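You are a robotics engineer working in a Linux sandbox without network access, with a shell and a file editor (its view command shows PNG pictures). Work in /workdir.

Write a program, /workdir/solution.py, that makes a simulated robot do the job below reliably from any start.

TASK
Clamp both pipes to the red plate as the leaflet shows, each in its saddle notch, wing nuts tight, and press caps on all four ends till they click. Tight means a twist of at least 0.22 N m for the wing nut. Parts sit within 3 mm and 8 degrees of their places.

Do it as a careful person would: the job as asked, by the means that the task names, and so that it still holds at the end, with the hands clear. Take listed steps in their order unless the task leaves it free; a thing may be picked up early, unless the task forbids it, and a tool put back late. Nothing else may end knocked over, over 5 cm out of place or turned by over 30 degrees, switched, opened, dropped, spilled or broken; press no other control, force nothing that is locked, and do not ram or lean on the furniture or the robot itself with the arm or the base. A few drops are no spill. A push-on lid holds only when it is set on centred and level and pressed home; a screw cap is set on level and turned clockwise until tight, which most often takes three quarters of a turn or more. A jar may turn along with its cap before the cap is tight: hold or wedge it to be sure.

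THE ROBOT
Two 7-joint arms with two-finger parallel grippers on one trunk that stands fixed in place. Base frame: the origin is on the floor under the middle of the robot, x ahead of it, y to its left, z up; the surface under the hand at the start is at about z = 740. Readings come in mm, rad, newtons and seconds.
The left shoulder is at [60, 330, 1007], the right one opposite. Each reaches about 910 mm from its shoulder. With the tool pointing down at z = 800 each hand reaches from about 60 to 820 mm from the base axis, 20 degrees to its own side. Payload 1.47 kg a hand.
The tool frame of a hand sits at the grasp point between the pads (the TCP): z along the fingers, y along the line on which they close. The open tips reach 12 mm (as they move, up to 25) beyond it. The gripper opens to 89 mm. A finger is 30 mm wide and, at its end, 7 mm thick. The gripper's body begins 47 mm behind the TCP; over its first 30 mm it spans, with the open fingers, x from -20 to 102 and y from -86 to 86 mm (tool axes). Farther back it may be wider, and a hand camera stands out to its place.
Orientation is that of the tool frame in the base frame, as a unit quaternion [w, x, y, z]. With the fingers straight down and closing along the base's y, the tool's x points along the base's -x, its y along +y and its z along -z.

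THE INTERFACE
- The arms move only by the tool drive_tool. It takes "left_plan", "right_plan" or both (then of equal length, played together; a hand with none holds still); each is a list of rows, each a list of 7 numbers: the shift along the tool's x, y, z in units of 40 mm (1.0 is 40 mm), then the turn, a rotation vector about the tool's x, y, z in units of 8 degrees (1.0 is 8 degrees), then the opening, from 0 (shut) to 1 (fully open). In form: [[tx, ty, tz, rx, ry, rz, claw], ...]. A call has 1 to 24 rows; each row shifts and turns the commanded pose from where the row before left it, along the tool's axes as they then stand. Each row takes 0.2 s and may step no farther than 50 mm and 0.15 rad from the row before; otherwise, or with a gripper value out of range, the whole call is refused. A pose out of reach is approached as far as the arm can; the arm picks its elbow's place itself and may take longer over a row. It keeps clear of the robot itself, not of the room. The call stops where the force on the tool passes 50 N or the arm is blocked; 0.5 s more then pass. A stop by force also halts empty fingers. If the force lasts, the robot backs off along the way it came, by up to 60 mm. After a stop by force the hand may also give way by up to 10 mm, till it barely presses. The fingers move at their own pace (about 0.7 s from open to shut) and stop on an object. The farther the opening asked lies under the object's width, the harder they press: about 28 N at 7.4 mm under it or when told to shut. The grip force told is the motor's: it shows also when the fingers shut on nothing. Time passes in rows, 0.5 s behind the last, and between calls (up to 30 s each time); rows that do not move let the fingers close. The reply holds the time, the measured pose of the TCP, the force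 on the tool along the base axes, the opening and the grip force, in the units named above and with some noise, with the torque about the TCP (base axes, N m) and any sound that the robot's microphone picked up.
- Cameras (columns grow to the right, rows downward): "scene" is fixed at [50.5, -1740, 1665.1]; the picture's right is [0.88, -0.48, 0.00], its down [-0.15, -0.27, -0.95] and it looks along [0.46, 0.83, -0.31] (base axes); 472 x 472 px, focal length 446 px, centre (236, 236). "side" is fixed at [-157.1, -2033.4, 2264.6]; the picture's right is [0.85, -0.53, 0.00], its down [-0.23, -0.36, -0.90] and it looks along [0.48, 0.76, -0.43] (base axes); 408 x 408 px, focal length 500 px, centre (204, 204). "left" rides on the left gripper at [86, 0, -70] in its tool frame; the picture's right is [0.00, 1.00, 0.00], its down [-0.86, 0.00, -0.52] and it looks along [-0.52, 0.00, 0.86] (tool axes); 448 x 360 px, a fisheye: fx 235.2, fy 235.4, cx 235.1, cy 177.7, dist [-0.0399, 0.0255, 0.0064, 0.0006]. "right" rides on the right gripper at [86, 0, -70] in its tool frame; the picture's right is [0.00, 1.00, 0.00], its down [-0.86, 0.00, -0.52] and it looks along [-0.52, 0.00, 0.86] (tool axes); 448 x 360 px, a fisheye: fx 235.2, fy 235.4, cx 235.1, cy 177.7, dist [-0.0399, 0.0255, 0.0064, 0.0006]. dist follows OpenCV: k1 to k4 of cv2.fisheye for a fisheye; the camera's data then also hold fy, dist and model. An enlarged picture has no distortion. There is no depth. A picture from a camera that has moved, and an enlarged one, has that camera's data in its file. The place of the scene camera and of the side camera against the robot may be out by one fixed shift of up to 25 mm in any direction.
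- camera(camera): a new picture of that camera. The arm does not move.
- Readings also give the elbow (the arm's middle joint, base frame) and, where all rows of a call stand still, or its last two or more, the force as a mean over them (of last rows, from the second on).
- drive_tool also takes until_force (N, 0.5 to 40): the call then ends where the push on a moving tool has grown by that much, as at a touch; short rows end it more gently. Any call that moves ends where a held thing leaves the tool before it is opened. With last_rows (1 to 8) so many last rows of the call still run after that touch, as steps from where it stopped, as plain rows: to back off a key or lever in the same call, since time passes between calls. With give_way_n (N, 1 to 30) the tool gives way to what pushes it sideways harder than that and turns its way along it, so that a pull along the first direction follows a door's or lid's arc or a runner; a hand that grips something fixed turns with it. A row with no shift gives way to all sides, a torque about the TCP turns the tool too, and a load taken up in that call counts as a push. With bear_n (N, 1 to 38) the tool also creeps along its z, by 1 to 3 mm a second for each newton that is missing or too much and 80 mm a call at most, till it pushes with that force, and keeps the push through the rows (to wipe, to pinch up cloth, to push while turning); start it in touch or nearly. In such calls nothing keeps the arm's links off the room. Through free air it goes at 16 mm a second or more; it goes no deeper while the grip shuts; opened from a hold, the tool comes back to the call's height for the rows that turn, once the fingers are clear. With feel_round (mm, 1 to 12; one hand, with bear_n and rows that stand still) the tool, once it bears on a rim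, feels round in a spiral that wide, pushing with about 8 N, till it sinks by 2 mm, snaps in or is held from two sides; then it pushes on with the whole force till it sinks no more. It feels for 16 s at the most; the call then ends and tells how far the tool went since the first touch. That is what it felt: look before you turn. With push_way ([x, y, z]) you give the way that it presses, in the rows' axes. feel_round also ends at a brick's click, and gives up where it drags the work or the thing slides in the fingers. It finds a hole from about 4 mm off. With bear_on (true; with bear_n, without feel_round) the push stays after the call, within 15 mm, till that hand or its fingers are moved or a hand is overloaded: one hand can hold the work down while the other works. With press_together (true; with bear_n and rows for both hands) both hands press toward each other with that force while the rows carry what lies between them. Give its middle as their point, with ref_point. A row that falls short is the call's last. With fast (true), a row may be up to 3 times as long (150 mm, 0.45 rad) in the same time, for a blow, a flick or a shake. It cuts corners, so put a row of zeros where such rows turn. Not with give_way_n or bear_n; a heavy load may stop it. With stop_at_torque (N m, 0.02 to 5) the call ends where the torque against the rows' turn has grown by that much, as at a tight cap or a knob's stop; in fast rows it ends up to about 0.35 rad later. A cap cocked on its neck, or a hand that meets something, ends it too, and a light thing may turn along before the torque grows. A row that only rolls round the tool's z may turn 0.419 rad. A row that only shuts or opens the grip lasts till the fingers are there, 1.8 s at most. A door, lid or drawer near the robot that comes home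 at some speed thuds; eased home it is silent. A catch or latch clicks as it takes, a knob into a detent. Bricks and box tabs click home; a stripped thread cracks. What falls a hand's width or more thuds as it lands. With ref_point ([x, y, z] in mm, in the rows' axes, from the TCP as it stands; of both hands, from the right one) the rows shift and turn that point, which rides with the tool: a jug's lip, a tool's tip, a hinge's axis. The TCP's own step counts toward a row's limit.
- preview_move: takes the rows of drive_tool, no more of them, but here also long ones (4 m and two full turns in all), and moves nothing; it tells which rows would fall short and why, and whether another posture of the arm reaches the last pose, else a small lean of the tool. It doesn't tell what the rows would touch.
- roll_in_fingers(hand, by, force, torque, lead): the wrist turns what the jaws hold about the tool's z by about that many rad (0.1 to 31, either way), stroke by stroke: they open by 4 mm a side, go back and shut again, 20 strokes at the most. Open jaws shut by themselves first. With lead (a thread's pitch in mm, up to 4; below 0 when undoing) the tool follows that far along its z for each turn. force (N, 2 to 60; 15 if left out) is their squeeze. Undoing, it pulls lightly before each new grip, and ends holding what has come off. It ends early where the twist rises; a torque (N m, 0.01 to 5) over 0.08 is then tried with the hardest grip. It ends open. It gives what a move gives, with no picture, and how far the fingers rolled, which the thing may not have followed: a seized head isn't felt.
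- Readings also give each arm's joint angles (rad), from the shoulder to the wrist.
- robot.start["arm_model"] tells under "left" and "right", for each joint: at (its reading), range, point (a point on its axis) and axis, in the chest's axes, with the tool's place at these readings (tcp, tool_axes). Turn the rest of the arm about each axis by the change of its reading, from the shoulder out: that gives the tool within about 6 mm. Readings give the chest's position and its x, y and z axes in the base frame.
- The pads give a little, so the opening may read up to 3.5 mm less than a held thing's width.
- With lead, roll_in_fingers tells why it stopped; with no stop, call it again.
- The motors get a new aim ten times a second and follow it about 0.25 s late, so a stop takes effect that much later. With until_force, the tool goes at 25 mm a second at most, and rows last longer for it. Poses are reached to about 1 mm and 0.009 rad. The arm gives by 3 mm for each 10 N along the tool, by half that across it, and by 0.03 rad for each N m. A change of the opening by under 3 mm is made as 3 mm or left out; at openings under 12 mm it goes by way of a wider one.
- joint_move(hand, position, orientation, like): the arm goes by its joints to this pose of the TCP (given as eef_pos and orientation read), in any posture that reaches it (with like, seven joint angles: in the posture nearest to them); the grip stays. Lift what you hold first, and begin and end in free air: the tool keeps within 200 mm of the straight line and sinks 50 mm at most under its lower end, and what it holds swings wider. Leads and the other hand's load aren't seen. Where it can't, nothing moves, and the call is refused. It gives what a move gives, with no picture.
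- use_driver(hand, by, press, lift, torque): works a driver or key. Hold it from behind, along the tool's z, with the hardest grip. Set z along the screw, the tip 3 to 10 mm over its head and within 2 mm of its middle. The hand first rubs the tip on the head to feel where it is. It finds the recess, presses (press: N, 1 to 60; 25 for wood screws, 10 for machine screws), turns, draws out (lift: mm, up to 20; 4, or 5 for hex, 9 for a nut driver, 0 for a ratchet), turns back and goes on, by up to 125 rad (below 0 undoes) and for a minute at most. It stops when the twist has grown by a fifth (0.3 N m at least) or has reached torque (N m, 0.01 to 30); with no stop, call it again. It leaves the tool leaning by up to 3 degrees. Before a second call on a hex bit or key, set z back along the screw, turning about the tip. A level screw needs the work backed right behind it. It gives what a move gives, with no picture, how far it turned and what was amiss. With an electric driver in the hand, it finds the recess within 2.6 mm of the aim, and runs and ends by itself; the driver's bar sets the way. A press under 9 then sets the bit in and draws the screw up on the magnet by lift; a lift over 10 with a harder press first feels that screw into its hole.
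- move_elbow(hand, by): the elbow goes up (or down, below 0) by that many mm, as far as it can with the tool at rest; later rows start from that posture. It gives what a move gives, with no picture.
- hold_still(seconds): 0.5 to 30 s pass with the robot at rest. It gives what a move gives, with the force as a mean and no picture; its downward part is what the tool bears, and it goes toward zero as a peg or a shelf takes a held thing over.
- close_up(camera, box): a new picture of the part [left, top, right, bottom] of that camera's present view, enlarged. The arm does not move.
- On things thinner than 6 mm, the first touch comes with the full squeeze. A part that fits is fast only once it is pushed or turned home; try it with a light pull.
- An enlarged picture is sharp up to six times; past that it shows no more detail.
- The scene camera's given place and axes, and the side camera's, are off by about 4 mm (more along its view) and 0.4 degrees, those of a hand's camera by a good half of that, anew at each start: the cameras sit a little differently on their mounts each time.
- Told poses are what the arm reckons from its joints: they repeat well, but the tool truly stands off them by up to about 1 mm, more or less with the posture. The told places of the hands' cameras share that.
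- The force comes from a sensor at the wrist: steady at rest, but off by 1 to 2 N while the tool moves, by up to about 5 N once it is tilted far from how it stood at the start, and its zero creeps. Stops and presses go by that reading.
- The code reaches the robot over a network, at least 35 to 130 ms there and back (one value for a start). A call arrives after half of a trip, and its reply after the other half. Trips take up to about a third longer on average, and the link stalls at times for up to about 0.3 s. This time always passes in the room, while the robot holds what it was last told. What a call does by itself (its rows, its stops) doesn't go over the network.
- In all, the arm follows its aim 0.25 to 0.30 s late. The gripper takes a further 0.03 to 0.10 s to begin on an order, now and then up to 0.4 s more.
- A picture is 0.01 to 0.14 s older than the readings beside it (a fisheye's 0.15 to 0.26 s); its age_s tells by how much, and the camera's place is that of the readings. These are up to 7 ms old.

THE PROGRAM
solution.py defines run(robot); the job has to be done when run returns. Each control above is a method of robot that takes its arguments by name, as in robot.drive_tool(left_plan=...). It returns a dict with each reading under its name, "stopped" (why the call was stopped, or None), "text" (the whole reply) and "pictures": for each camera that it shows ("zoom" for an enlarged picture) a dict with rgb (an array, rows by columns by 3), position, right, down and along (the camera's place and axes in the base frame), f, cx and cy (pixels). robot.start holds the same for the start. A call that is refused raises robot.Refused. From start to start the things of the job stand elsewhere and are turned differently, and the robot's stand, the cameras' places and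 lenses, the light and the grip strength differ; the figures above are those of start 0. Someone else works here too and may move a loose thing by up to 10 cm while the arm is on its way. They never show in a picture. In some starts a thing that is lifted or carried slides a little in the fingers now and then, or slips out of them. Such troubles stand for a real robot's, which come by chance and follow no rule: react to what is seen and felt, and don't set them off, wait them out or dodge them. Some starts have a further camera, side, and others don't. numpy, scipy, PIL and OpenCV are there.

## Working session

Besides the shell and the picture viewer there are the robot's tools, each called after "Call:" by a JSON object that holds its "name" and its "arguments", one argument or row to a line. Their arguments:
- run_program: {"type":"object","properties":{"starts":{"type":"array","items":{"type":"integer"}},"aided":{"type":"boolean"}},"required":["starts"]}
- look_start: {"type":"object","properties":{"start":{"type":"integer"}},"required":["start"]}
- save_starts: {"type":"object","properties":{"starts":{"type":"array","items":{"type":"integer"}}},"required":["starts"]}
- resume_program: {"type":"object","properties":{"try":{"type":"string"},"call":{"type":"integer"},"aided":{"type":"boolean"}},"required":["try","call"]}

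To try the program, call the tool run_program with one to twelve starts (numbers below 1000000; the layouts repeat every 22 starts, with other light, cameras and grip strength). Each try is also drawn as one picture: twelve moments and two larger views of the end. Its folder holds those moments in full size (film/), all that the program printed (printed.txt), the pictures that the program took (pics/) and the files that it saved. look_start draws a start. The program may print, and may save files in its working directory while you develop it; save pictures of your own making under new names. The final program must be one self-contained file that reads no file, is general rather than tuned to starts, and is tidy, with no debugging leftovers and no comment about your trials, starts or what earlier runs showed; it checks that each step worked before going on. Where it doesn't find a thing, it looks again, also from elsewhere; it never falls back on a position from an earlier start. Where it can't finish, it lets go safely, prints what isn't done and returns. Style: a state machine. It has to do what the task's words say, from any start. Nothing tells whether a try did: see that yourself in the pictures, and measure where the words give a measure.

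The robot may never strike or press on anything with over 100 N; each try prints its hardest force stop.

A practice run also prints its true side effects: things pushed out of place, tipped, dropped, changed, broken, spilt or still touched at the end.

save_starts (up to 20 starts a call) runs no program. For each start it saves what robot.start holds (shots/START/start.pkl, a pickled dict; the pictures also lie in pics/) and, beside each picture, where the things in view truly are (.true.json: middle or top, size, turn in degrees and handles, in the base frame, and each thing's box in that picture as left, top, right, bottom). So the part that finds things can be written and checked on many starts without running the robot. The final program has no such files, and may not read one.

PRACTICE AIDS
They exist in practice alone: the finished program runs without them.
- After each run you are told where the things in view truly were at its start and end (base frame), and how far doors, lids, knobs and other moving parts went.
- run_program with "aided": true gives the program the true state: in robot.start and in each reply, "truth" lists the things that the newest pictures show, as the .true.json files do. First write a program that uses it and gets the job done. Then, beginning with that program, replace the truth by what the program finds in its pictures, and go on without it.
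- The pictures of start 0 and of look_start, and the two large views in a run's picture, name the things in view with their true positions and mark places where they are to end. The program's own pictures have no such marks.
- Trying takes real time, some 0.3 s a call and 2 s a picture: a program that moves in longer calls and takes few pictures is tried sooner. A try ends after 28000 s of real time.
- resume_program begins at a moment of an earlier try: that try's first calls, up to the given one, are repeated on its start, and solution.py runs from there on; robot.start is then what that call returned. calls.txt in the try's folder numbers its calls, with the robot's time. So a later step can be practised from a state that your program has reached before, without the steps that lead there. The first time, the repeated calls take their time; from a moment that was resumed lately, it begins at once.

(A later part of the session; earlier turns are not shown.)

```bash
cd /workdir; cat src/d_kinds.py
```

```text
# ---------------------------------------------------------------- the kinds of parts

# The doubt in a part's shift and turn.
ON_A_LEVEL = (6, 6, 1, 1e-6, 1e-6, 0.15)
ANYHOW = (5, 5, 5, 0.2, 0.2, 0.2)


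def over_plate(plate, point, margin=0.0):
    return bool((np.abs(carry(inv(plate), point)[:2]) < np.array([87.6, 135.1]) + margin).all())


def patches(plan, mask, area):
    """The middles of the mask's patches of about that area; a patch of two or three times as much is split."""
    labels, count = ndimage.label(mask > 0.5)
    shares = np.bincount(labels.ravel(), minlength=count + 1) * plan.cell ** 2 / area
    middles = []
    for label in 1 + np.flatnonzero((shares[1:] > 0.3) & (shares[1:] < 3.5)):
        points = plan.points[labels == label]
        along = points @ np.linalg.eigh(np.cov(points.T))[1][:, -1]
        pieces = np.array_split(points[along.argsort()], max(1, int(shares[label] + 0.25)))
        middles += [piece.mean(axis=0) for piece in pieces]
    return middles


def bearing(vector):
    return np.arctan2(vector[1], vector[0])


def unit(vector):
    return np.asarray(vector, float) / norm(vector)


def distinct(items, alike):
    """The items, without those that are like an earlier one."""
    kept = []
    for item in items:
        if not any(alike(item, other) for other in kept):
            kept.append(item)
            yield item


class Kind:
    """What a kind of part looks like, how it comes to rest and where it can be gripped."""

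    name = ''
    shapes = []
    colour = ''
    area = 0.0
    rests = [(np.eye(4), np.pi)]    # poses on a level surface, each with the turn after which it looks the same
    pinches = []                    # lines along which the fingers can close on it: middle, direction, width
    least_score = 0.6
    spacing = 25.0                  # the least distance between two such parts
    rack_height, least_wood = 0.0, 1.0          # how high it lies on the rack, and how much wood then shows round it
    view_height, view_ahead = 170.0, 25.0       # where the camera goes for a close look

    def __init__(self):
        self.cloud = wireframe([solid for shape in self.shapes for solid in shape.solids])
        self.marks = self.shapes                # the shapes whose outline is sharp against the table
        self.telling = corners(self.shapes)     # what has to show for the part to be spotted

    @property
    def radius(self):
        return np.linalg.norm(corners(self.marks) - self.middle(np.eye(4)), axis=1).max()

    def middle(self, pose):
        return corners(self.marks, pose).mean(axis=0)

    def underside(self, pose):
        return corners(self.shapes, pose)[:, 2].min()

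    def ground(self, view, point):
        """The point of the plate, the rack or the table on which a thing seen at the point would lie."""
        plate = view.arm.plate
        wood = sample(view.mask('yellow'), view.project(point + np.r_[ring(22), ring(30)])).mean() > self.least_wood
        on_plate = over_plate(plate, along_sight(view, point, at(plate)[2]), -2)
        level, half = at(plate)[2] if on_plate else view.arm.table + self.rack_height * wood, self.middle(self.rests[0][0])[2]
        return along_sight(view, point, level + half) - (0, 0, half)

    def spot(self, plan):
        """Rough poses of such parts in the plan, each with a score."""
        found = []
        for middle in patches(plan, plan.mask(self.colour), self.area):
            ground = self.ground(plan.view, middle)
            found.append(max((recognise(plan.view, self.colour, ground, 14, self.shapes, raised(rest, ground[2]),
                                        np.arange(0, period, 10 * DEG)) for rest, period in self.rests),
                             key=lambda entry: entry[0]))
        return [(score, pose) for score, pose in found if score > self.least_score]

    def variants(self, pose):
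        """The poses that a part spotted in that pose may really have."""
        return [pose]

    def seek(self, views, near, known, close):
        """Likely poses of such a part that lies anyhow near the point, best first."""
        if close:
            found = hunt(views, self.shapes, self.colour, near, 12, near[2] + np.arange(-12, 13, 4), attitudes(22.5 * DEG), known, 64)
        else:
            found = hunt(views, self.shapes, self.colour, near, 115, views[0].arm.table + np.arange(4, 85, 8), attitudes(36 * DEG), known, 100)
        dev_note('seek', *[score for score, _ in found[:3]])
        return [self.righted(pose) for score, pose in found if score > 0.45]

    def measure(self, views, guess):
        """The exact pose of a part that lies anyhow, and how well it matches the views."""
        middle = shift(*self.middle(np.eye(4)))
        pose, support = fit([shape.moved(inv(middle)) for shape in self.marks], views, guess @ middle, ANYHOW, (5, 3, 1.5, 1))
        return self.righted(pose @ inv(middle)), support

    def righted(self, pose):
        """The same pose, told with the z axis as high as the part's symmetry allows."""
        return pose

    def settled(self, pose):
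        """Roughly the pose that the part takes when it is let go while touching a level."""
        pose = self.righted(pose)
        if tilt(pose) > UPRIGHT:
            return pose
        return shift(*at(pose)[:2], self.underside(pose) - self.underside(np.eye(4))) @ turn(z=heading(pose))

    def seats(self, place):
        """The poses in which the part can be set on its place."""
        return [place, place @ turn(z=np.pi)]

    def clasps(self, pose):
        """Further grips, from several sides, for a part that lies askew or hemmed in."""
        grips = []
        for (point, direction, width), side in itertools.product(self.pinches, (1, -1)):
            across, point = side * pose[:3, :3] @ unit(direction), carry(pose, point)
            slope = np.arcsin(np.clip(across[2], -1, 1))
            if abs(slope) < 42 * DEG:
                hand = upright(point, bearing(across) - np.pi / 2) @ turn(x=-slope)
                for lean, offset, depth in itertools.product((0, 25, 45, -18), (0, -7, 7, -11, 11), (7, 3)):
                    tool = hand @ turn(y=lean * DEG) @ shift(-offset, 0, depth - tip_reach(width))
                    short = max(0.0, self.underside(pose) + 0.6 - lowest(tool, width)) / -tool[2, 2]
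                    if depth - short > (1 if depth > 5 else 2.9):
                        cost = 2 + abs(slope) / (12 * DEG) + abs(lean) / 15 + abs(offset) / 4 + (7 - depth + short) / 2
                        grips.append(Grip(inv(pose) @ tool @ shift(z=-short), width, cost))
        return grips


class Saddle(Kind):
    colour = 'green'
    area = 2500.0
    pinches = [((0, y, 6.8), direction, width) for y, direction, width in (
        (0, (0, 1, 0), 67.7), (0, (1, 0, 0), 30.2), (22, (1, 0, 0), 30.2), (-22, (1, 0, 0), 30.2), (0, (0, 0, 1), 13.6))]

    def __init__(self, name, notches_up):
        self.name, self.notches_up = name, notches_up
        self.shapes = [saddle_shape().moved(np.eye(4) if notches_up else shift(z=SADDLE_HEIGHT) @ turn(y=np.pi))]
        super().__init__()

    def stripes(self, view, pose):
        """How unevenly the top is lit along its length: notches show as stripes."""
        along = np.linspace(-28, 28, 57)
        lines = [carry(pose, np.c_[np.full(57, x), along, np.full(57, 12.0)]) for x in (-8, 8)]
        light = np.mean([sample(view.layer('light'), view.project(line)) for line in lines], axis=0)
        return np.std(light - np.polyval(np.polyfit(along, light, 2), along)) / light.mean()

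    def spot(self, plan):
        return [(score, pose) for score, pose in super().spot(plan)
                if (self.stripes(plan.view, pose) > 0.027) == self.notches_up]

    def grips(self, pose):
        top = (0, 0, SADDLE_HEIGHT)
        ends = [grasp(top, yaw, 67.7, 11, offset, cost=abs(offset) / 5) for yaw in (0, np.pi) for offset in (0, -9, 9)]
        return ends + [grasp(top, yaw, 30.2, 11 if self.notches_up else 5.5, offset, cost=1 + abs(offset) / 5)
                       for yaw in (-np.pi / 2, np.pi / 2) for offset in (0, -10, 10, -20, 20)]


class Nut(Kind):
    name = 'wing nut'
    shapes = [nut_shape()]
    colour = 'yellow'
    area = 420.0
    on_hub, on_wings = (shift(z=z) @ turn(y=slant * DEG) @ shift(z=-10) for z, slant in ((7.5, 92), (6.8, 122)))
    rests = [(on_hub, 2 * np.pi), (np.eye(4), np.pi)]
    pinches = [((0, 0, 15), (0, 1, 0), 38.6), ((0, 0, 4), (1, 0, 0), 16.4), ((0, 0, 5.6), (0, 0, 1), 15.6)]
    least_score = 0.45
    spacing = 16.0

    def variants(self, pose):
        if tilt(pose) < UPRIGHT:
            return [pose]
        ground = shift(*carry(pose, (0, 0, 10))[:2], self.underside(pose) + 0.5) @ turn(z=bearing(pose[:3, 2]))
        return [ground @ self.on_hub, ground @ self.on_wings]

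    def grips(self, pose):
        """Standing, it is taken by the tips or flats of its wings; lying flat, across its outline or by the foot of its hub."""
        if tilt(pose) < UPRIGHT:
            return [grasp((0, 0, 15), yaw, 38.6, 11) for yaw in (0, np.pi)] + self.flats(7.3)
        if abs(pose[2, 1]) > 0.15 or abs(pose[2, 2]) > 0.6:
            return []
        pose, lie = (pose if pose[2, 0] < 0 else pose @ turn(z=np.pi)), pose
        yaw, outline = bearing(pose[:3, 2]) + np.pi, self.shapes[0].corners * (0, 1, 1)
        tips = self.underside(pose) + 1
        grips = [grasp((*carry(pose, (0, 0, 10))[:2], tips), yaw + flip, 20, 0, offset, cost=3 + abs(offset) / 5)
                 for flip in (-np.pi / 2, np.pi / 2) for offset in (0, -9, 9)]
        grips += [grasp((*at(pose)[:2], tips), yaw + flip, 16.8, 0, offset, cost=16) for flip, offset in ((0, 10.5), (np.pi, -10.5))]
        for skew in np.array([0, 12, -12, 24, -24, 55, -55, 72, -72]) * DEG:
            across, along = np.array([0, np.cos(skew), np.sin(skew)]), np.array([0, -np.sin(skew), np.cos(skew)])
            a, b = outline[np.argsort(outline @ across)[[0, -1]]]
            stagger = abs((b - a) @ along) / 2
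            middle = (*carry(pose, (a + b) / 2)[:2], tips)
            grips += [grasp(middle, bearing(pose[:3, :3] @ along) + flip, (b - a) @ across, 0, offset,
                            cost=abs(offset + 5) / 5 + stagger)
                      for flip in (np.pi, 0) for offset in (-5, -10, 3, 7, 11) if abs(offset) + stagger < 13.5]
        return [grip._replace(tool=inv(lie) @ grip.tool) for grip in grips]

    def flats(self, depth):
        return [grasp((0, 0, 20), yaw, 4.4, depth, cost=6) for yaw in (np.pi / 2, -np.pi / 2)]

    def seats(self, place):
        return [raised(place, STUD_TOP - STACK_TOP) @ turn(z=yaw * DEG) for yaw in range(0, 360, 45)]


class Cap(Kind):
    """Its frame lies in its middle, with x toward the open end."""

    name = 'cap'
    shapes = [Shape('yellow', [carry(ALONG_X, np.r_[rod(10.45, -9.6, 9.6), rod(9.9, -10.2, 10.2)])])]
    colour = 'cap'
    area = 480.0
    rests = [(shift(z=10.5), np.pi)]
    pinches = [((0, 0, 0), direction, 21) for direction in ((0, 1, 0), (0, 1, 1), (0, 0, 1), (0, -1, 1), (1, 0, 0))]
    rack_height, least_wood = 6.5, 0.45

    def spot(self, plan):
        """Which end is open does not show from above; until it is seen, it is taken to be the far one."""
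        return [(score, pose if pose[0, 0] > 0 else pose @ turn(z=np.pi)) for score, pose in super().spot(plan)]

    def right_way_round(self, view, pose):
        """Whether the end that faces the camera is open or shut as the pose has it."""
        end = np.sign((at(view.pose) - at(pose)) @ pose[:3, 0])
        inner, rim = (sample(view.layer('light'), view.project(carry(pose @ ALONG_X, ring(radius, 10 * end, 36))))
                      for radius in (6.5, 8.9))
        dev_note('mouth', end, float(np.median(np.abs(np.log(inner / rim)))))
        return (np.median(np.abs(np.log(inner / rim))) > 0.05) == (end > 0)

    def righted(self, pose):
        return pose @ turn(x=np.arctan2(-pose[2, 1], pose[2, 2]))

    def grips(self, pose):
        return [grasp((0, 0, 0), yaw, 21, 5.5, offset) for yaw, offset in ((0, -9.5), (np.pi, 9.5))]

    def seats(self, place):
        return [place]


class Cover(Kind):
    name = 'cover plate'
    shapes = [Shape('any', [slab(15, 34.3, 0, COVER_HEIGHT)])]
    colour = 'plain'
    pinches = [((0, y, COVER_HEIGHT / 2), direction, width) for y, direction, width in (
        (0, (0, 1, 0), 68.6), (0, (1, 0, 0), 30), (22, (1, 0, 0), 30), (-22, (1, 0, 0), 30), (0, (0, 0, 1), 4.5))]
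    rack_height, least_wood = 15.5, 0.04

    def __init__(self):
        super().__init__()
        self.marks = [Shape('any', [outline]) for outline in (slab(14.85, 34.05, COVER_HEIGHT, COVER_HEIGHT),
                                                              ring(4.7, COVER_HEIGHT))]

    def spot(self, plan):
        """Steel may look like the table, so a cover is found by its dark hole and its straight edges."""
        view = plan.view
        light = np.log(plan.redraw(view.layer('light')) + 0.02)
        hole = cv2.GaussianBlur(light, (0, 0), 7 / plan.cell) - cv2.GaussianBlur(light, (0, 0), 2 / plan.cell)
        peaks = (hole == ndimage.maximum_filter(hole, 9)) & (hole > 0.15) & plan.valid
        plain, found = view.mask('plain'), []
        for point in plan.points[peaks]:
            ground = shift(*self.ground(view, point))
            rim = view.project(self.middle(ground) + ring(10))
            shade = sample(view.layer('light'), np.r_[view.project([self.middle(ground)]), rim])
            if sample(plain, rim).mean() > 0.85 and shade[0] < 0.8 * shade[1:].min():
                poses = [ground @ turn(z=yaw) for yaw in np.arange(0, 180, 3) * DEG]
                found.append(max(((self.edged(view, pose), pose) for pose in poses), key=lambda entry: entry[0]))
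        return [(score, pose) for score, pose in found if score > self.least_score]

    def edged(self, view, pose):
        """How clearly the picture changes across the edges of a cover in that pose."""
        points = [(x, y, COVER_HEIGHT) for x in (-15, 15) for y in np.linspace(-30, 30, 11)]
        points += [(x, y, COVER_HEIGHT) for y in (-34.3, 34.3) for x in np.linspace(-11, 11, 4)]
        outward = np.array(points) * (np.abs(points) >= (15, 34, np.inf)) / (15, 34.3, 1)
        shades = np.array([[sample(channel, view.project(carry(pose, points + outward * offset)))
                            for channel in cv2.split(view.balanced())] for offset in (-3, -1, 1, 3)])
        return float(np.minimum(np.abs(shades[1:] - shades[0]).mean(axis=1).max(axis=0) / 0.25, 1).mean())

    def righted(self, pose):
        return pose if pose[2, 2] > 0 else pose @ shift(z=COVER_HEIGHT) @ turn(y=np.pi)

    def grips(self, pose):
        return [grasp((0, 0, COVER_HEIGHT), quarters * np.pi / 2, 30 if quarters % 2 else 68.6, depth,
                      cost=quarters % 2 + 2 * (7 - depth)) for quarters in range(4) for depth in (7, 4.4)]


class Pipe(Kind):
    spacing = 2000.0
    view_height, view_ahead = 270.0, 70.0

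    def __init__(self, name, half_span, depth, bend, holds):
        self.name, self.half_span, self.depth, self.holds = name, half_span, depth, holds
        self.shapes = pipe_shapes(half_span, depth, bend)
        super().__init__()
        self.marks = self.shapes[:1]
        self.telling = block((-10, 70), (-half_span - 16, half_span + 16), (0,))

    def hexagons(self, pose):
        return carry(pose, [(0, self.half_span, 0), (0, -self.half_span, 0)])

    def pairs(self, brass):
        """The poses that put the pipe's hexagons on two of the points."""
        return [shift(*(a + b) / 2) @ turn(z=bearing(b - a) - np.pi / 2) @ turn(x=np.arcsin(unit(b - a)[2]))
                for a, b in itertools.permutations(brass, 2) if abs(norm(b - a) - 2 * self.half_span) < 7]

    def spot(self, plan):
        """A pipe is a pair of brass hexagons, the right way apart, with a shiny leg behind each."""
        view = plan.view
        brass = [along_sight(view, point, view.arm.table + 13) for point in patches(plan, plan.mask('yellow'), 450)]
        poses = [raised(pose, -2) @ turn(y=3 / self.depth) for pose in self.pairs(brass)]
        found = [(min(self.shiny(view, pose, side) for side in (-1, 1)), pose) for pose in poses]
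        return [(score, pose) for score, pose in found if score > self.least_score]

    def shiny(self, view, pose, side):
        """The share of a leg that shows brighter than what lies beside it."""
        across = np.arange(-16, 17, 2.0)
        points = carry(pose, [(x, side * self.half_span + y, 0) for x in np.linspace(15, 100, 10) for y in across])
        shade = sample(view.layer('steel'), view.project(points)).reshape(10, -1)
        seen = view.shows(points).reshape(10, -1).all(axis=1)
        shines = shade[:, 3:-3].max(axis=1) > 1.25 * np.maximum(shade[:, 0], shade[:, -1])
        return shines[seen].sum() / max(seen.sum(), 4)

    def seek(self, views, near, known, close):
        """The hexagons are found in space first, and then the slope of the legs."""
        table, others, brass = views[0].arm.table, cKDTree(known), []
        masks = [cv2.GaussianBlur(view.mask('yellow'), (0, 0), 6 * view.focal[0] / norm(at(view.pose) - near)) for view in views]
        for view in views:
            plan = Plan(view, table + 35, near[:2] - 220, near[:2] + 220, 1.5)
            for point in patches(plan, plan.mask('yellow'), 400):
                sight = along_sight(view, point, table + np.arange(8, 100.0)[:, None])
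                votes = np.mean([sample(mask, other.project(sight)) for other, mask in zip(views, masks)], axis=0)
                brass.append((votes.max(), sight[votes.argmax()]))
        brass = [point for votes, point in sorted(brass, key=lambda entry: -entry[0])
                 if votes > 0.4 and others.query(point)[0] > 12]
        poses = [pose @ turn(y=slope * DEG) for pose in self.pairs(list(distinct(brass, lambda a, b: norm(a - b) < 12)))
                 for slope in range(-30, 31, 3)]
        found = [(np.mean([agreement(self.shapes[1:], view, pose, 3) for view in views]), pose)
                 for pose in poses if self.underside(pose) > table - 6]
        found.sort(key=lambda entry: -entry[0])
        dev_note('seek', len(brass), *[float(score) for score, _ in found[:3]])
        return [pose for score, pose in found]

    def measure(self, views, guess):
        return fit(self.shapes, views, guess, (4, 4, 4, 0.05, 0.05, 0.05), (4, 2, 1))

    def grips(self, pose):
        return [grasp((x, side * self.half_span, 0), np.pi, 16, 7, lean=lean * DEG, cost=cost)
                for side in (1, -1) for cost, x in enumerate(self.holds) for lean in (0, 15, 30)]

    def seats(self, place):
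        return [place]


UPRIGHT = 35 * DEG      # tilted less, a part falls back onto its foot
LOWER, UPPER = Saddle('lower saddle', True), Saddle('upper saddle', False)
INNER, OUTER = Pipe('inner pipe', 65, 140, 30, (36,)), Pipe('outer pipe', 105, 180.6, 48, (110, 32))
COVER, NUT, CAP = Cover(), Nut(), Cap()
PIPES = (INNER, OUTER)
KINDS = (INNER, OUTER, LOWER, UPPER, COVER, CAP, NUT)


class Part:
    """A part in a pose, spotted with that score from that far away; view is the close picture that it was measured in."""

    def __init__(self, kind, pose, score=1.0, distance=0.0, view=None):
        self.kind, self.pose, self.score, self.distance, self.view = kind, pose, score, distance, view

    @property
    def cloud(self):
        return carry(self.pose, self.kind.cloud)

    @property
    def middle(self):
        return self.kind.middle(self.pose)

    def seen_by(self, arm):
        return self.view is not None and self.view.arm is arm


# A kind of part and its place on the plate.
Step = namedtuple('Step', 'kind place')

PIPE_PLACE = shift(-117.5, 0, 17)
CAP_ON_TOP = 21.35      # how far above a hexagon's middle that of a cap lies when it rests on it
CAP_HOME = -18.7        # from the middle of a hexagon to that of its cap
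CLEAR_THE_WAY = Step(None, None)
STEPS = ([Step(LOWER, raised(stud, PAD_TOP)) for stud in STUDS]
         + [Step(INNER, PIPE_PLACE), Step(OUTER, PIPE_PLACE)]
         + [Step(UPPER, raised(stud, STACK_TOP - COVER_HEIGHT - SADDLE_HEIGHT)) for stud in STUDS]
         + [Step(COVER, raised(stud, STACK_TOP - COVER_HEIGHT)) for stud in STUDS]
         + [Step(NUT, raised(stud, STACK_TOP)) for stud in STUDS]
         + [Step(CAP, PIPE_PLACE @ shift(CAP_HOME, y)) for y in (105, 65, -65, -105)])
FINISHED_CLOUD = np.vstack([carry(step.place, step.kind.cloud) for step in STEPS])
```

```bash
cd /workdir; cat src/e_bench.py src/f_plan.py
```

```text
# ---------------------------------------------------------------- the bench

TABLE_TINT = (0.9, 1.0, 1.06)
TRAVEL_HEIGHT = 125.0
LEAFLET_CLOUD = grid((0, 150), (-212, 212), 0, 6) @ [[1, 0, 260 / 150], [0, 1, 0], [0, 0, 1]]


def find_plate(view):
    """A rough pose of the plate from the red patch in the view; its size tells its height."""
    level = 766.0
    for _ in range(2):
        plan = Plan(view, level, (350, -350), (850, 350), 2.0)
        patch = plan.largest(plan.mask('red') > 0.5)[:, :2].astype(np.float32)
        if len(patch) < 5000:
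            return None
        middle, sides, angle = cv2.minAreaRect(patch)
        scale = 270.2 / max(sides)
        eye = at(view.pose)
        centre = eye + (np.r_[middle, level] - eye) * scale
        level = centre[2]
    if abs(min(sides) * scale - 177) > 10:
        return None
    return shift(*centre) @ turn(z=(angle * DEG + np.pi / 4) % (np.pi / 2) - np.pi / 4)


def find_leaflet(view):
    """The pose of the middle of the leaflet's foot, from the white margin along it."""
    margin = [Shape('paper', [block((0, 15), (-212, 212), (0,))])]
    score, foot = recognise(view, 'paper', carry(view.arm.plate, (150, 0, 0)), np.array([110, 250]), margin,
                            shift(z=view.arm.table), np.arange(-16, 17, 2) * DEG, 3.0)
    return foot if score > 0.15 else None


def calibrate(arm, plate, height):
    """Measure the plate and the camera's true seat on the hand, from pictures of the plate and the fingers."""
    views = []
    for twist in (130, 45, -45, -130):
        point = carry(plate, (-20, 0, height))
        arm.move(arm.within_reach(upright(point, arm.easy_yaw(point) + arm.side * twist * DEG)))
        views.append(arm.zoom(corners(PLATE, plate)))
    plate, _ = fit(PLATE, views[:1], plate, (10, 10, 10, 1e-6, 1e-6, 0.05), (12, 6, 3))
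    arm.move(upright(carry(plate, (-60, arm.side * 330, 175)), np.pi))
    sightings = list(itertools.product(views, PLATE))
    for opening in (60, 25):
        arm.grip(opening)
        arm.rest()
        fingers = finger_shape(arm.opening)
        sightings.append((arm.zoom(carry(arm.aim, fingers.corners[fingers.corners[:, 2] > -5]), 12), fingers))

    def unpack(x):
        return MOUNT @ shift(*x[:3]) @ turn(*x[3:6]), nudge(plate, np.r_[x[6:9], 0, 0, x[9]])

    def placing(x):
        mount, pose = unpack(x)
        return [inv(mount) if shape.colour == 'dark' else inv(view.tool @ mount) @ pose for view, shape in sightings]

    x, support = align(sightings, placing, (4, 4, 6, 0.01, 0.01, 0.01, 10, 10, 10, 0.03), (8, 5, 3, 2, 1.2, 1))
    if support < 0.45:
        raise Trouble('the pictures of the plate and the fingers do not agree')
    arm.mount, arm.plate = unpack(x)


def off_sight(view, point, others):
    """How near the line of sight through the point passes to the nearest of the others."""
    eye = at(view.pose)
    return np.linalg.norm(np.cross(others - eye, (point - eye) / norm(point - eye)), axis=1).min()


class Bench:
    """What is known to lie on the table, and the ways over it."""

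    def __init__(self, robot):
        self.arms = self.left, self.right = Arm(robot, 'left'), Arm(robot, 'right')
        self.leaflet = None
        self.rack = np.zeros((0, 3))
        self.loose = []
        self.mounted = []
        self.failed_grips = []

    @property
    def plate(self):
        return self.left.plate

    @property
    def table(self):
        return self.left.table

    def assembly(self):
        return np.vstack([carry(self.plate, PLATE_CLOUD), self.leaflet] + [part.cloud for part in self.mounted])

    def obstacles(self, besides=None):
        return np.vstack([self.assembly(), self.rack] + [part.cloud for part in self.loose if part is not besides])

    def parts(self, kind):
        return [part for part in self.loose if part.kind is kind]

    def wanted(self, kind):
        """How many parts of the kind are not yet mounted."""
        return sum(step.kind is kind for step in STEPS) - sum(part.kind is kind for part in self.mounted)

    def in_the_way(self, part):
        """Whether the part has to be moved while it can still be gripped."""
        room = cKDTree(carry(self.plate, FINISHED_CLOUD)[:, :2]).query(part.middle[:2])[0]
        return room < {NUT: 60 if tilt(part.pose) > UPRIGHT else 38, COVER: 42, UPPER: 42}.get(part.kind, 0)

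    def nearest_arm(self, point):
        return self.left if point[1] > 0 else self.right

    def free_spots(self, besides, room):
        """Points of the table with so much room round them, now and when the job is done."""
        spots = carry(self.plate, grid((-190, 60), (-480, 480), -PLATE_HEIGHT, 20))
        taken = [self.obstacles(besides), carry(self.plate, FINISHED_CLOUD)]
        taken += [carry(pipe.pose, grid((0, 140), (-65, 65), 0, 20)) for pipe in self.parts(INNER) + self.parts(OUTER)]
        return spots[cKDTree(np.vstack(taken)[:, :2]).query(spots[:, :2])[0] > room]

    def acquaint(self, arm, height):
        """Let the arm find the plate and calibrate its camera."""
        for x, y, z in ((600, 110, 1070), (540, 0, 1040), (650, 220, 1060)):
            arm.move(arm.within_reach(upright((x, arm.side * y, z), np.pi)), opening=FULL_OPENING)
            view = arm.look()
            plan = Plan(view, 740, (400, -300), (700, 300), 4.0)
            arm.grey = np.float32(np.median(plan.redraw(view.rgb)[plan.valid & (plan.mask('red') < 0.1)], axis=0) / TABLE_TINT)
            view.layers.clear()
            plate = find_plate(view)
            if plate is not None:
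                calibrate(arm, plate, height)
                return self.touch_plate(arm)
        raise Trouble('the plate was not found')

    def touch_plate(self, arm):
        """The fingertips tell the plate's height more exactly than the camera, whose seat is set right by it."""
        tool = upright(carry(arm.plate, (-45, 0, tip_reach(0))), np.pi)
        arm.move(at_height(tool, at(arm.aim)[2]), raised(tool, 30), opening=0)
        arm.move(raised(tool, 6), step=10)
        error = at(arm.touch_down(12))[2] - at(tool)[2]
        dev_note('plate touch', error)
        if abs(error) < 3:
            arm.plate, arm.mount = raised(arm.plate, error), raised(arm.mount, -error)
        arm.move(raised(tool, 150))

    def locate_leaflet(self, arm):
        for x, y in ((-30, 0), (-60, 80), (0, -80)):
            point = carry(arm.plate, (x, y, 310))
            arm.move(arm.within_reach(upright(point, arm.easy_yaw(point) - arm.side * 130 * DEG)), opening=FULL_OPENING)
            foot = find_leaflet(arm.look())
            if foot is not None:
                self.leaflet = carry(foot, LEAFLET_CLOUD)
                return
        raise Trouble('the leaflet was not found')

    def travel(self, arm, goal, load=None, opening=None):
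        """Take the hand, and the points of its load, to the goal: over all parts and round the leaflet."""
        hang = 0 if load is None else max(at(pose)[2] - carry(pose, load)[:, 2].min() - 30 for pose in (arm.aim, goal))
        height = max(self.table + TRAVEL_HEIGHT + max(hang, 0), min(at(arm.aim)[2], at(goal)[2]))
        up, over = (at_height(pose, max(height, at(pose)[2])) for pose in (arm.aim, goal))
        poses, paper = arm.between(up, over, 12), cKDTree(self.leaflet)
        near = any(clearance(pose, FULL_OPENING, self.leaflet) < 12
                   or load is not None and paper.query(carry(pose, load))[0].min() < 15 for pose in poses)
        front = self.leaflet[:, 0].min() - 90
        way = [up] + [shift(x=min(0, front - at(pose)[0])) @ pose for pose in (up, over) if near] + [over]
        if load is None:
            arm.move(*way, goal, opening=opening)
        else:
            poses = arm.path(way, 20, up)
            points = np.r_[load, wireframe([block(*box.T) for box in hand_boxes(arm.opening)])]
            heights = ndimage.maximum_filter1d(self.least_heights(poses, points), 3)
            heights[-1] = max(heights[-1], at(goal)[2])
            arm.move(*map(at_height, poses, heights), goal, step=22)

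    def least_heights(self, poses, points):
        """How low each tool pose may lie for the points to clear everything; a load kept low cannot fall far."""
        def cells(points):
            return tuple(np.clip((points[:, :2] + (0, 1000)) / 4, 0, 499).astype(int).T)

        things = self.obstacles()
        unboxed = [part.cloud[:, 2].max() for part in self.loose if part.kind is not CAP]
        tops = np.full((500, 500), min(max(unboxed, default=self.table), self.table + 25))
        np.maximum.at(tops, cells(things), things[:, 2])
        tops = ndimage.maximum_filter(tops, 9) + 10
        return np.array([at(pose)[2] + (tops[cells(carry(pose, points))] - carry(pose, points)[:, 2]).max() for pose in poses])

    def park(self, arm):
        if not arm.parked:
            self.travel(arm, arm.home)
            arm.unwind()

    def retire(self, arm):
        """Open the hand, draw it back from wherever it is, and park it."""
        if not arm.parked:
            arm.grip(arm.opening + 8)
            back = arm.aim @ shift(z=-30)
            arm.follow(arm.path([back, at_height(back, max(at(back)[2], self.table + 180))], 20))
            arm.aim = arm.measured()
            with contextlib.suppress(Trouble):
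                self.travel(arm, arm.home)
            arm.unwind()

    def call(self, arm):
        """Make room for the arm."""
        self.park(self.right if arm is self.left else self.left)

    def hover(self, arm, goal):
        """Bring the open hand as near to the goal as its reach and the leaflet allow."""
        self.call(arm)
        goal = arm.within_reach(goal)
        while clearance(goal, FULL_OPENING, self.leaflet) < 15:
            goal = shift(-10) @ goal
        self.travel(arm, goal, opening=FULL_OPENING)

    def overlook(self, arm, point, height):
        """Bring the camera to that height over the point, with the hand on the robot's side of it."""
        self.hover(arm, upright((point[0] - at(MOUNT)[0], point[1], self.table + height + at(MOUNT)[2]), np.pi))

    def circle(self, arm, point, span):
        """Pictures from three sides of all that lies within span of the point."""
        sighted, views = carry(MOUNT, (0, 0, np.clip(2.3 * span, 215, 420))), []
        for twist in np.copysign(115 * DEG, arm.twist(arm.aim)) * np.array([1, 0, -1]):
            self.hover(arm, upright(point, arm.easy_yaw(point) + twist) @ shift(*-sighted))
            views.append(arm.zoom([point], span))
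        return views

    def find(self, arm, kind, near, guesses):
        """A part that lies anyhow near the point, or None. The guesses are poses to be tried first."""
        known = self.lookalike_edges(kind.shapes[0].colour)

        def rough_poses():
            yield from guesses
            yield from kind.seek(self.circle(arm, near, kind.radius + 115), near, known, close=False)

        for guess in itertools.islice(distinct(rough_poses(), lambda a, b: norm(kind.middle(a) - kind.middle(b)) < 20), 3):
            middle = kind.middle(guess)
            views = self.circle(arm, middle, kind.radius + 25)
            poses = distinct([guess] + kind.seek(views, middle, known, close=True),
                             lambda a, b: gap(a, b)[0] < 8 and gap(a, b)[1] < 25 * DEG)
            fits = [kind.measure(views, pose) for pose in itertools.islice(poses, 8)]
            dev_note('fits', *[f'{support:.2f}' for _, support in fits])
            for pose, support in sorted(fits, key=lambda entry: -entry[1])[:1]:
                others = [part.middle for part in self.loose + self.mounted if part.kind not in PIPES]
                if support > 0.45 and all(norm(other - kind.middle(pose)) > 6 for other in others):
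                    return Part(kind, pose, view=views[1])
        return None

    def lookalike_edges(self, colour):
        """Points on the known things that show edges in that colour."""
        points = [self.leaflet, self.rack] + [carry(self.plate, PLATE_EDGES)] * (colour == 'any')
        return np.vstack(points + [wireframe(shape.moved(part.pose).solids) for part in self.loose + self.mounted
                                   for shape in part.kind.shapes if colour in ('any', shape.colour)])

    def survey(self, turn_number):
        """Look the whole table over; each turn does so from other places."""
        x, y = at(self.plate)[:2] + ((0, 0), (-40, 50), (30, -50))[turn_number % 3]
        for arm in sorted(self.arms, key=lambda arm: arm.parked):
            for ahead, aside in ((140, 130), (-40, 110), (-40, 370), (140, 370)):
                self.overlook(arm, (x + ahead, y + arm.side * aside), 335)
                self.notice(arm.look())
        if not len(self.rack):
            self.rack = np.vstack([self.rack] + [carry(at_height(part.pose, self.table), grid((-31, 31), (-31, 31), 6.5, 5))
                                                 for part in self.parts(CAP) + self.parts(COVER)])

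    def notice(self, view, kinds=KINDS, close=False):
        """Add the parts that show in the view; a close view also tells which ones are gone."""
        eye = at(view.pose)
        reach = 1.3 * (eye[2] - self.table)
        plan = Plan(view, self.table + 10, np.maximum(eye[:2] - reach, (230, -720)), eye[:2] + (reach / 3, reach), 1.5)
        if close:
            self.loose = [part for part in self.loose if norm((eye - part.middle)[:2]) > 0.6 * reach
                          or not view.shows(carry(part.pose, part.kind.telling), 8).all()]
        for kind in filter(self.wanted, kinds):
            for score, pose in sorted(kind.spot(plan), key=lambda entry: -entry[0]):
                hidden = not view.shows(carry(pose, kind.telling), 8).all()
                part = Part(kind, pose, score, norm(eye - at(pose)) + 300 * hidden)
                same = [other for other in self.loose if norm(other.middle - part.middle)
                        < (kind.spacing if other.kind is kind else min(kind.spacing, other.kind.spacing, 25))]
                if (all(type(other.kind) is type(kind) and part.distance < other.distance - 5 for other in same)
                        and off_sight(view, part.middle, self.lookalikes(kind)) > 14):
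                    self.loose = [other for other in self.loose if other not in same] + [part]
        others = cKDTree(self.lookalikes(NUT))
        self.loose = [part for part in self.loose if part.kind is not NUT or others.query(part.middle)[0] > 20]
        for kind in kinds:
            surplus = sorted(self.parts(kind), key=lambda part: -part.score)[self.wanted(kind):]
            self.loose = [part for part in self.loose if part not in surplus or part.score > kind.least_score + 0.15]

    def lookalikes(self, kind):
        """Points on things that might be mistaken for a loose part of that kind."""
        points = [self.leaflet] + [carry(self.plate @ stud, block((0,), (0,), range(0, 50, 7))) for stud in STUDS]
        points += [part.middle for part in self.mounted]
        if kind is NUT:
            points += [part.middle + ring(14, -8, 8) for part in self.parts(CAP)]
        if kind in (NUT, CAP):
            points += [part.kind.hexagons(part.pose) for part in self.loose + self.mounted if part.kind in PIPES]
            points += [part.kind.hexagons(part.pose @ shift(CAP_HOME)) for part in self.mounted if part.kind in PIPES]
        return np.vstack(points)


# ---------------------------------------------------------------- choosing grips

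# An arm's grip on a part, approached with the fingers slack wider than the part.
Hold = namedtuple('Hold', 'arm grip slack cost')
# The holds to take a part with, the pose to bring it to, and the state that does so.
Move = namedtuple('Move', 'holds goal state')

STAND_OFF = 36.0
PIPE_TILT = 70 * DEG


def swung_up(hold, pose):
    """Poses that swing the inner pipe's held leg up round the other: so tipped, it does not turn in one hand."""
    side = np.sign(at(hold.grip.tool)[1])
    free_leg = shift(y=-side * INNER.half_span)
    return [pose @ free_leg @ turn(x=angle) @ inv(free_leg)
            for angle in np.linspace(side * 4 * DEG, side * PIPE_TILT - np.arcsin(pose[2, 1]), 9)]


class Planner:
    """The ways to move a loose part toward its place on the plate or, without a place, out of the way."""

    def __init__(self, bench, part, place=None):
        self.bench, self.part, self.kind, self.place = bench, part, part.kind, place
        self.obstacles = bench.obstacles(part)
        ready = place is not None and (tilt(part.pose) < UPRIGHT or self.kind in PIPES)
        self.at_once = self.direct(part.pose) if ready else []

    def moves(self):
        """All of them, best first."""
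        pose = self.part.pose
        yield from self.at_once[:6]
        for grips in (self.kind.grips, self.kind.clasps):
            holds = self.holds(pose, grips(pose))
            if self.kind in PIPES:
                yield from itertools.islice(self.slides(holds), 4)
                continue
            if tilt(pose) > 8 * DEG:
                yield from itertools.islice(self.tippings(holds), 8)
            yield from itertools.islice(self.relays(holds), 4)

    def room(self, tool, *openings):
        """How near the hand comes to the table or an obstacle."""
        return min(min(clearance(tool, opening, self.obstacles), 7 * (lowest(tool, opening) - self.bench.table + 1))
                   for opening in openings)

    def holds(self, pose, grips):
        """The holds that can be taken on the part in that pose, cheapest first."""
        holds = []
        for grip in sorted(grips, key=lambda grip: grip.cost):
            tool = pose @ grip.tool
            back = tool @ shift(z=-STAND_OFF)
            approach = [tool @ shift(z=-STAND_OFF / 2), back, raised(back, 30)] if tool[2, 2] > -0.99 else []
            arms = [arm for arm in self.bench.arms if arm.strain(tool) < 1
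                    and not (self.kind is OUTER and at(grip.tool)[1] * arm.side < 0)]
            failures = sum(gap(tool, other)[0] < 8 and gap(tool, other)[1] < 15 * DEG for other in self.bench.failed_grips)
            for slack in (14, 7) if arms and len(holds) < 80 else ():
                room = self.room(tool, grip.width, grip.width + slack)
                if room > 0.8 and all(self.room(pose, grip.width + slack) > 0.8 for pose in approach):
                    cost = grip.cost + max(0, 6 - room) + (14 - slack) / 3 + 5 * failures
                    holds += [Hold(arm, grip, slack, cost + 3 * arm.strain(tool) + 3 * (not self.part.seen_by(arm)))
                              for arm in arms]
        return sorted(holds, key=lambda hold: hold.cost)

    def cost(self, hold, goal, least_room):
        """What it costs to bring the part to the goal with that hold; infinite where it cannot be done."""
        tool, width = goal @ hold.grip.tool, hold.grip.width
        if hold.arm.strain(tool) > 1 or self.room(tool, width, width + 8) < least_room:
            return np.inf
        return hold.cost + 3 * hold.arm.strain(tool)

    def direct(self, pose):
        """The ways from that pose straight to the place, best first; the outer pipe takes both hands."""
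        def cost(hold, goal):
            poses = [goal] + [swung_up(hold, end)[-1] for end in (pose, goal) if self.kind is INNER]
            return max(self.cost(hold, each, 0.2) for each in poses)

        ways = sorted(((cost(hold, goal), hold, goal) for hold in self.holds(pose, self.kind.grips(pose))
                       for goal in self.kind.seats(hold.arm.plate @ self.place)), key=lambda way: way[0])
        state = {INNER: 'lay_pipe', OUTER: 'lay_pipe', NUT: 'start_nut', CAP: 'start_cap'}.get(self.kind, 'slip_on')
        moves = [Move([hold], goal, state) for total, hold, goal in ways if total < np.inf]
        if self.kind is OUTER:
            lefts, rights = ([move for move in moves if move.holds[0].arm is arm][:2] for arm in self.bench.arms)
            return [Move(left.holds + right.holds, left.goal, state) for left in lefts for right in rights]
        return moves

    def landing(self, hold, spot, tool):
        """The pose in which the part, or the fingertips just below it, touch down at the spot, with the tool turned as given."""
        pose = tool @ inv(hold.grip.tool)
        bottom = self.kind.underside(pose) - np.clip(self.kind.underside(pose) - lowest(tool, hold.grip.width), 0, 3)
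        return shift(*(spot - (*self.kind.middle(pose)[:2], bottom))) @ pose

    def tippings(self, holds):
        """Ways to lean the hand over so that the part falls onto its foot or, if it is upside down, onto its side."""
        ways, spots = [], self.bench.free_spots(self.part, 45)
        for hold, lean in itertools.product(holds, np.arange(-15, 66, 5) * DEG):
            tool = upright((0, 0, 0), np.pi) @ turn(y=lean)
            pose = self.landing(hold, np.zeros(3), tool)
            slant = tilt(self.kind.righted(pose))
            if lowest(pose @ hold.grip.tool, hold.grip.width) > 1:
                if slant < UPRIGHT:
                    ways.append((hold.cost + slant / (5 * DEG), hold, tool))
                elif tilt(self.part.pose) > 107 * DEG and abs(slant - 96 * DEG) < 20 * DEG:
                    ways.append((hold.cost + 20 + abs(slant - 96 * DEG) / (3 * DEG), hold, tool))
        for _, hold, tool in distinct(sorted(ways, key=lambda way: way[0]), lambda a, b: a[1].arm is b[1].arm):
            shoulder = hold.arm.shoulder
            near = [spot for spot in spots if 380 < norm(spot[:2] - shoulder) < 640]
            for spot in sorted(near, key=lambda spot: norm(spot[:2] - (430, 0)))[:160:2]:
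                goals = (self.landing(hold, spot, turn(z=bearing(spot[:2] - shoulder) + swing * DEG) @ tool)
                         for swing in (45, -45, 70, -70))
                yield from itertools.islice((Move([hold], goal, 'set_down') for goal in goals
                                             if self.cost(hold, goal, 10) < np.inf), 1)

    def relays(self, holds):
        """Ways to a free spot; a part that stands there must be able to go straight on to its place."""
        bench, onward = self.bench, self.place is not None and tilt(self.part.pose) < UPRIGHT
        spots = sorted(bench.free_spots(self.part, 50), key=lambda spot: norm(spot[:2] - (400, 0)))[:60:2]
        if onward and self.kind is not CAP and not any(over_plate(bench.plate, part.middle) for part in bench.loose):
            spots.insert(0, carry(bench.plate, (-45, 0, 0)))
        for hold, spot, yaw in itertools.product(holds[:3], spots, (np.pi, np.pi / 2, -np.pi / 2)):
            tool = self.part.pose @ hold.grip.tool
            goal = self.landing(hold, spot, turn(z=yaw - heading(tool)) @ tool)
            if self.cost(hold, goal, 2) < np.inf and (not onward or self.direct(self.kind.settled(goal))):
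                yield Move([hold], goal, 'set_down')

    def slides(self, holds):
        """Ways to slide a pipe over the table to where it can be taken to its place."""
        pose, tree = self.part.pose, cKDTree(self.obstacles)
        room = min(8, tree.query(self.part.cloud)[0].min() - 1)
        ways = np.array([(x, y, 0, 0, 0, -share * heading(pose))
                         for x in range(-90, 61, 15) for y in range(-120, 121, 15) for share in (0, 1)])
        for hold, way in itertools.product(holds[:2], sorted(ways, key=lambda way: norm(way * (1.5, 1, 0, 0, 0, 100)))):
            goal, beyond = nudge(pose, way), nudge(pose, way * (1 + 12 / max(norm(way), 1)))
            if (all(tree.query(carry(nudge(pose, way * share), self.kind.cloud[::3]))[0].min() > room
                    for share in np.linspace(0.2, 1.2, 6))
                    and self.cost(hold, beyond, 3) < np.inf and self.direct(goal) and self.direct(beyond)):
                yield Move([hold], beyond, 'slide')

    def within_joint_limits(self, move):
        """Whether the arm gets through the move from the posture that it is in."""
        hold, ends = move.holds[0], (self.part.pose, move.goal)
        if self.kind is INNER and move.state == 'lay_pipe':
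            between = [swung_up(hold, pose)[-1] for pose in ends]
        else:
            between = [at_height(pose, self.bench.table + 100) for pose in ends]
        return hold.arm.reaches(*(pose @ hold.grip.tool for pose in (raised(ends[0], 100), ends[0], *between, ends[1])))
```

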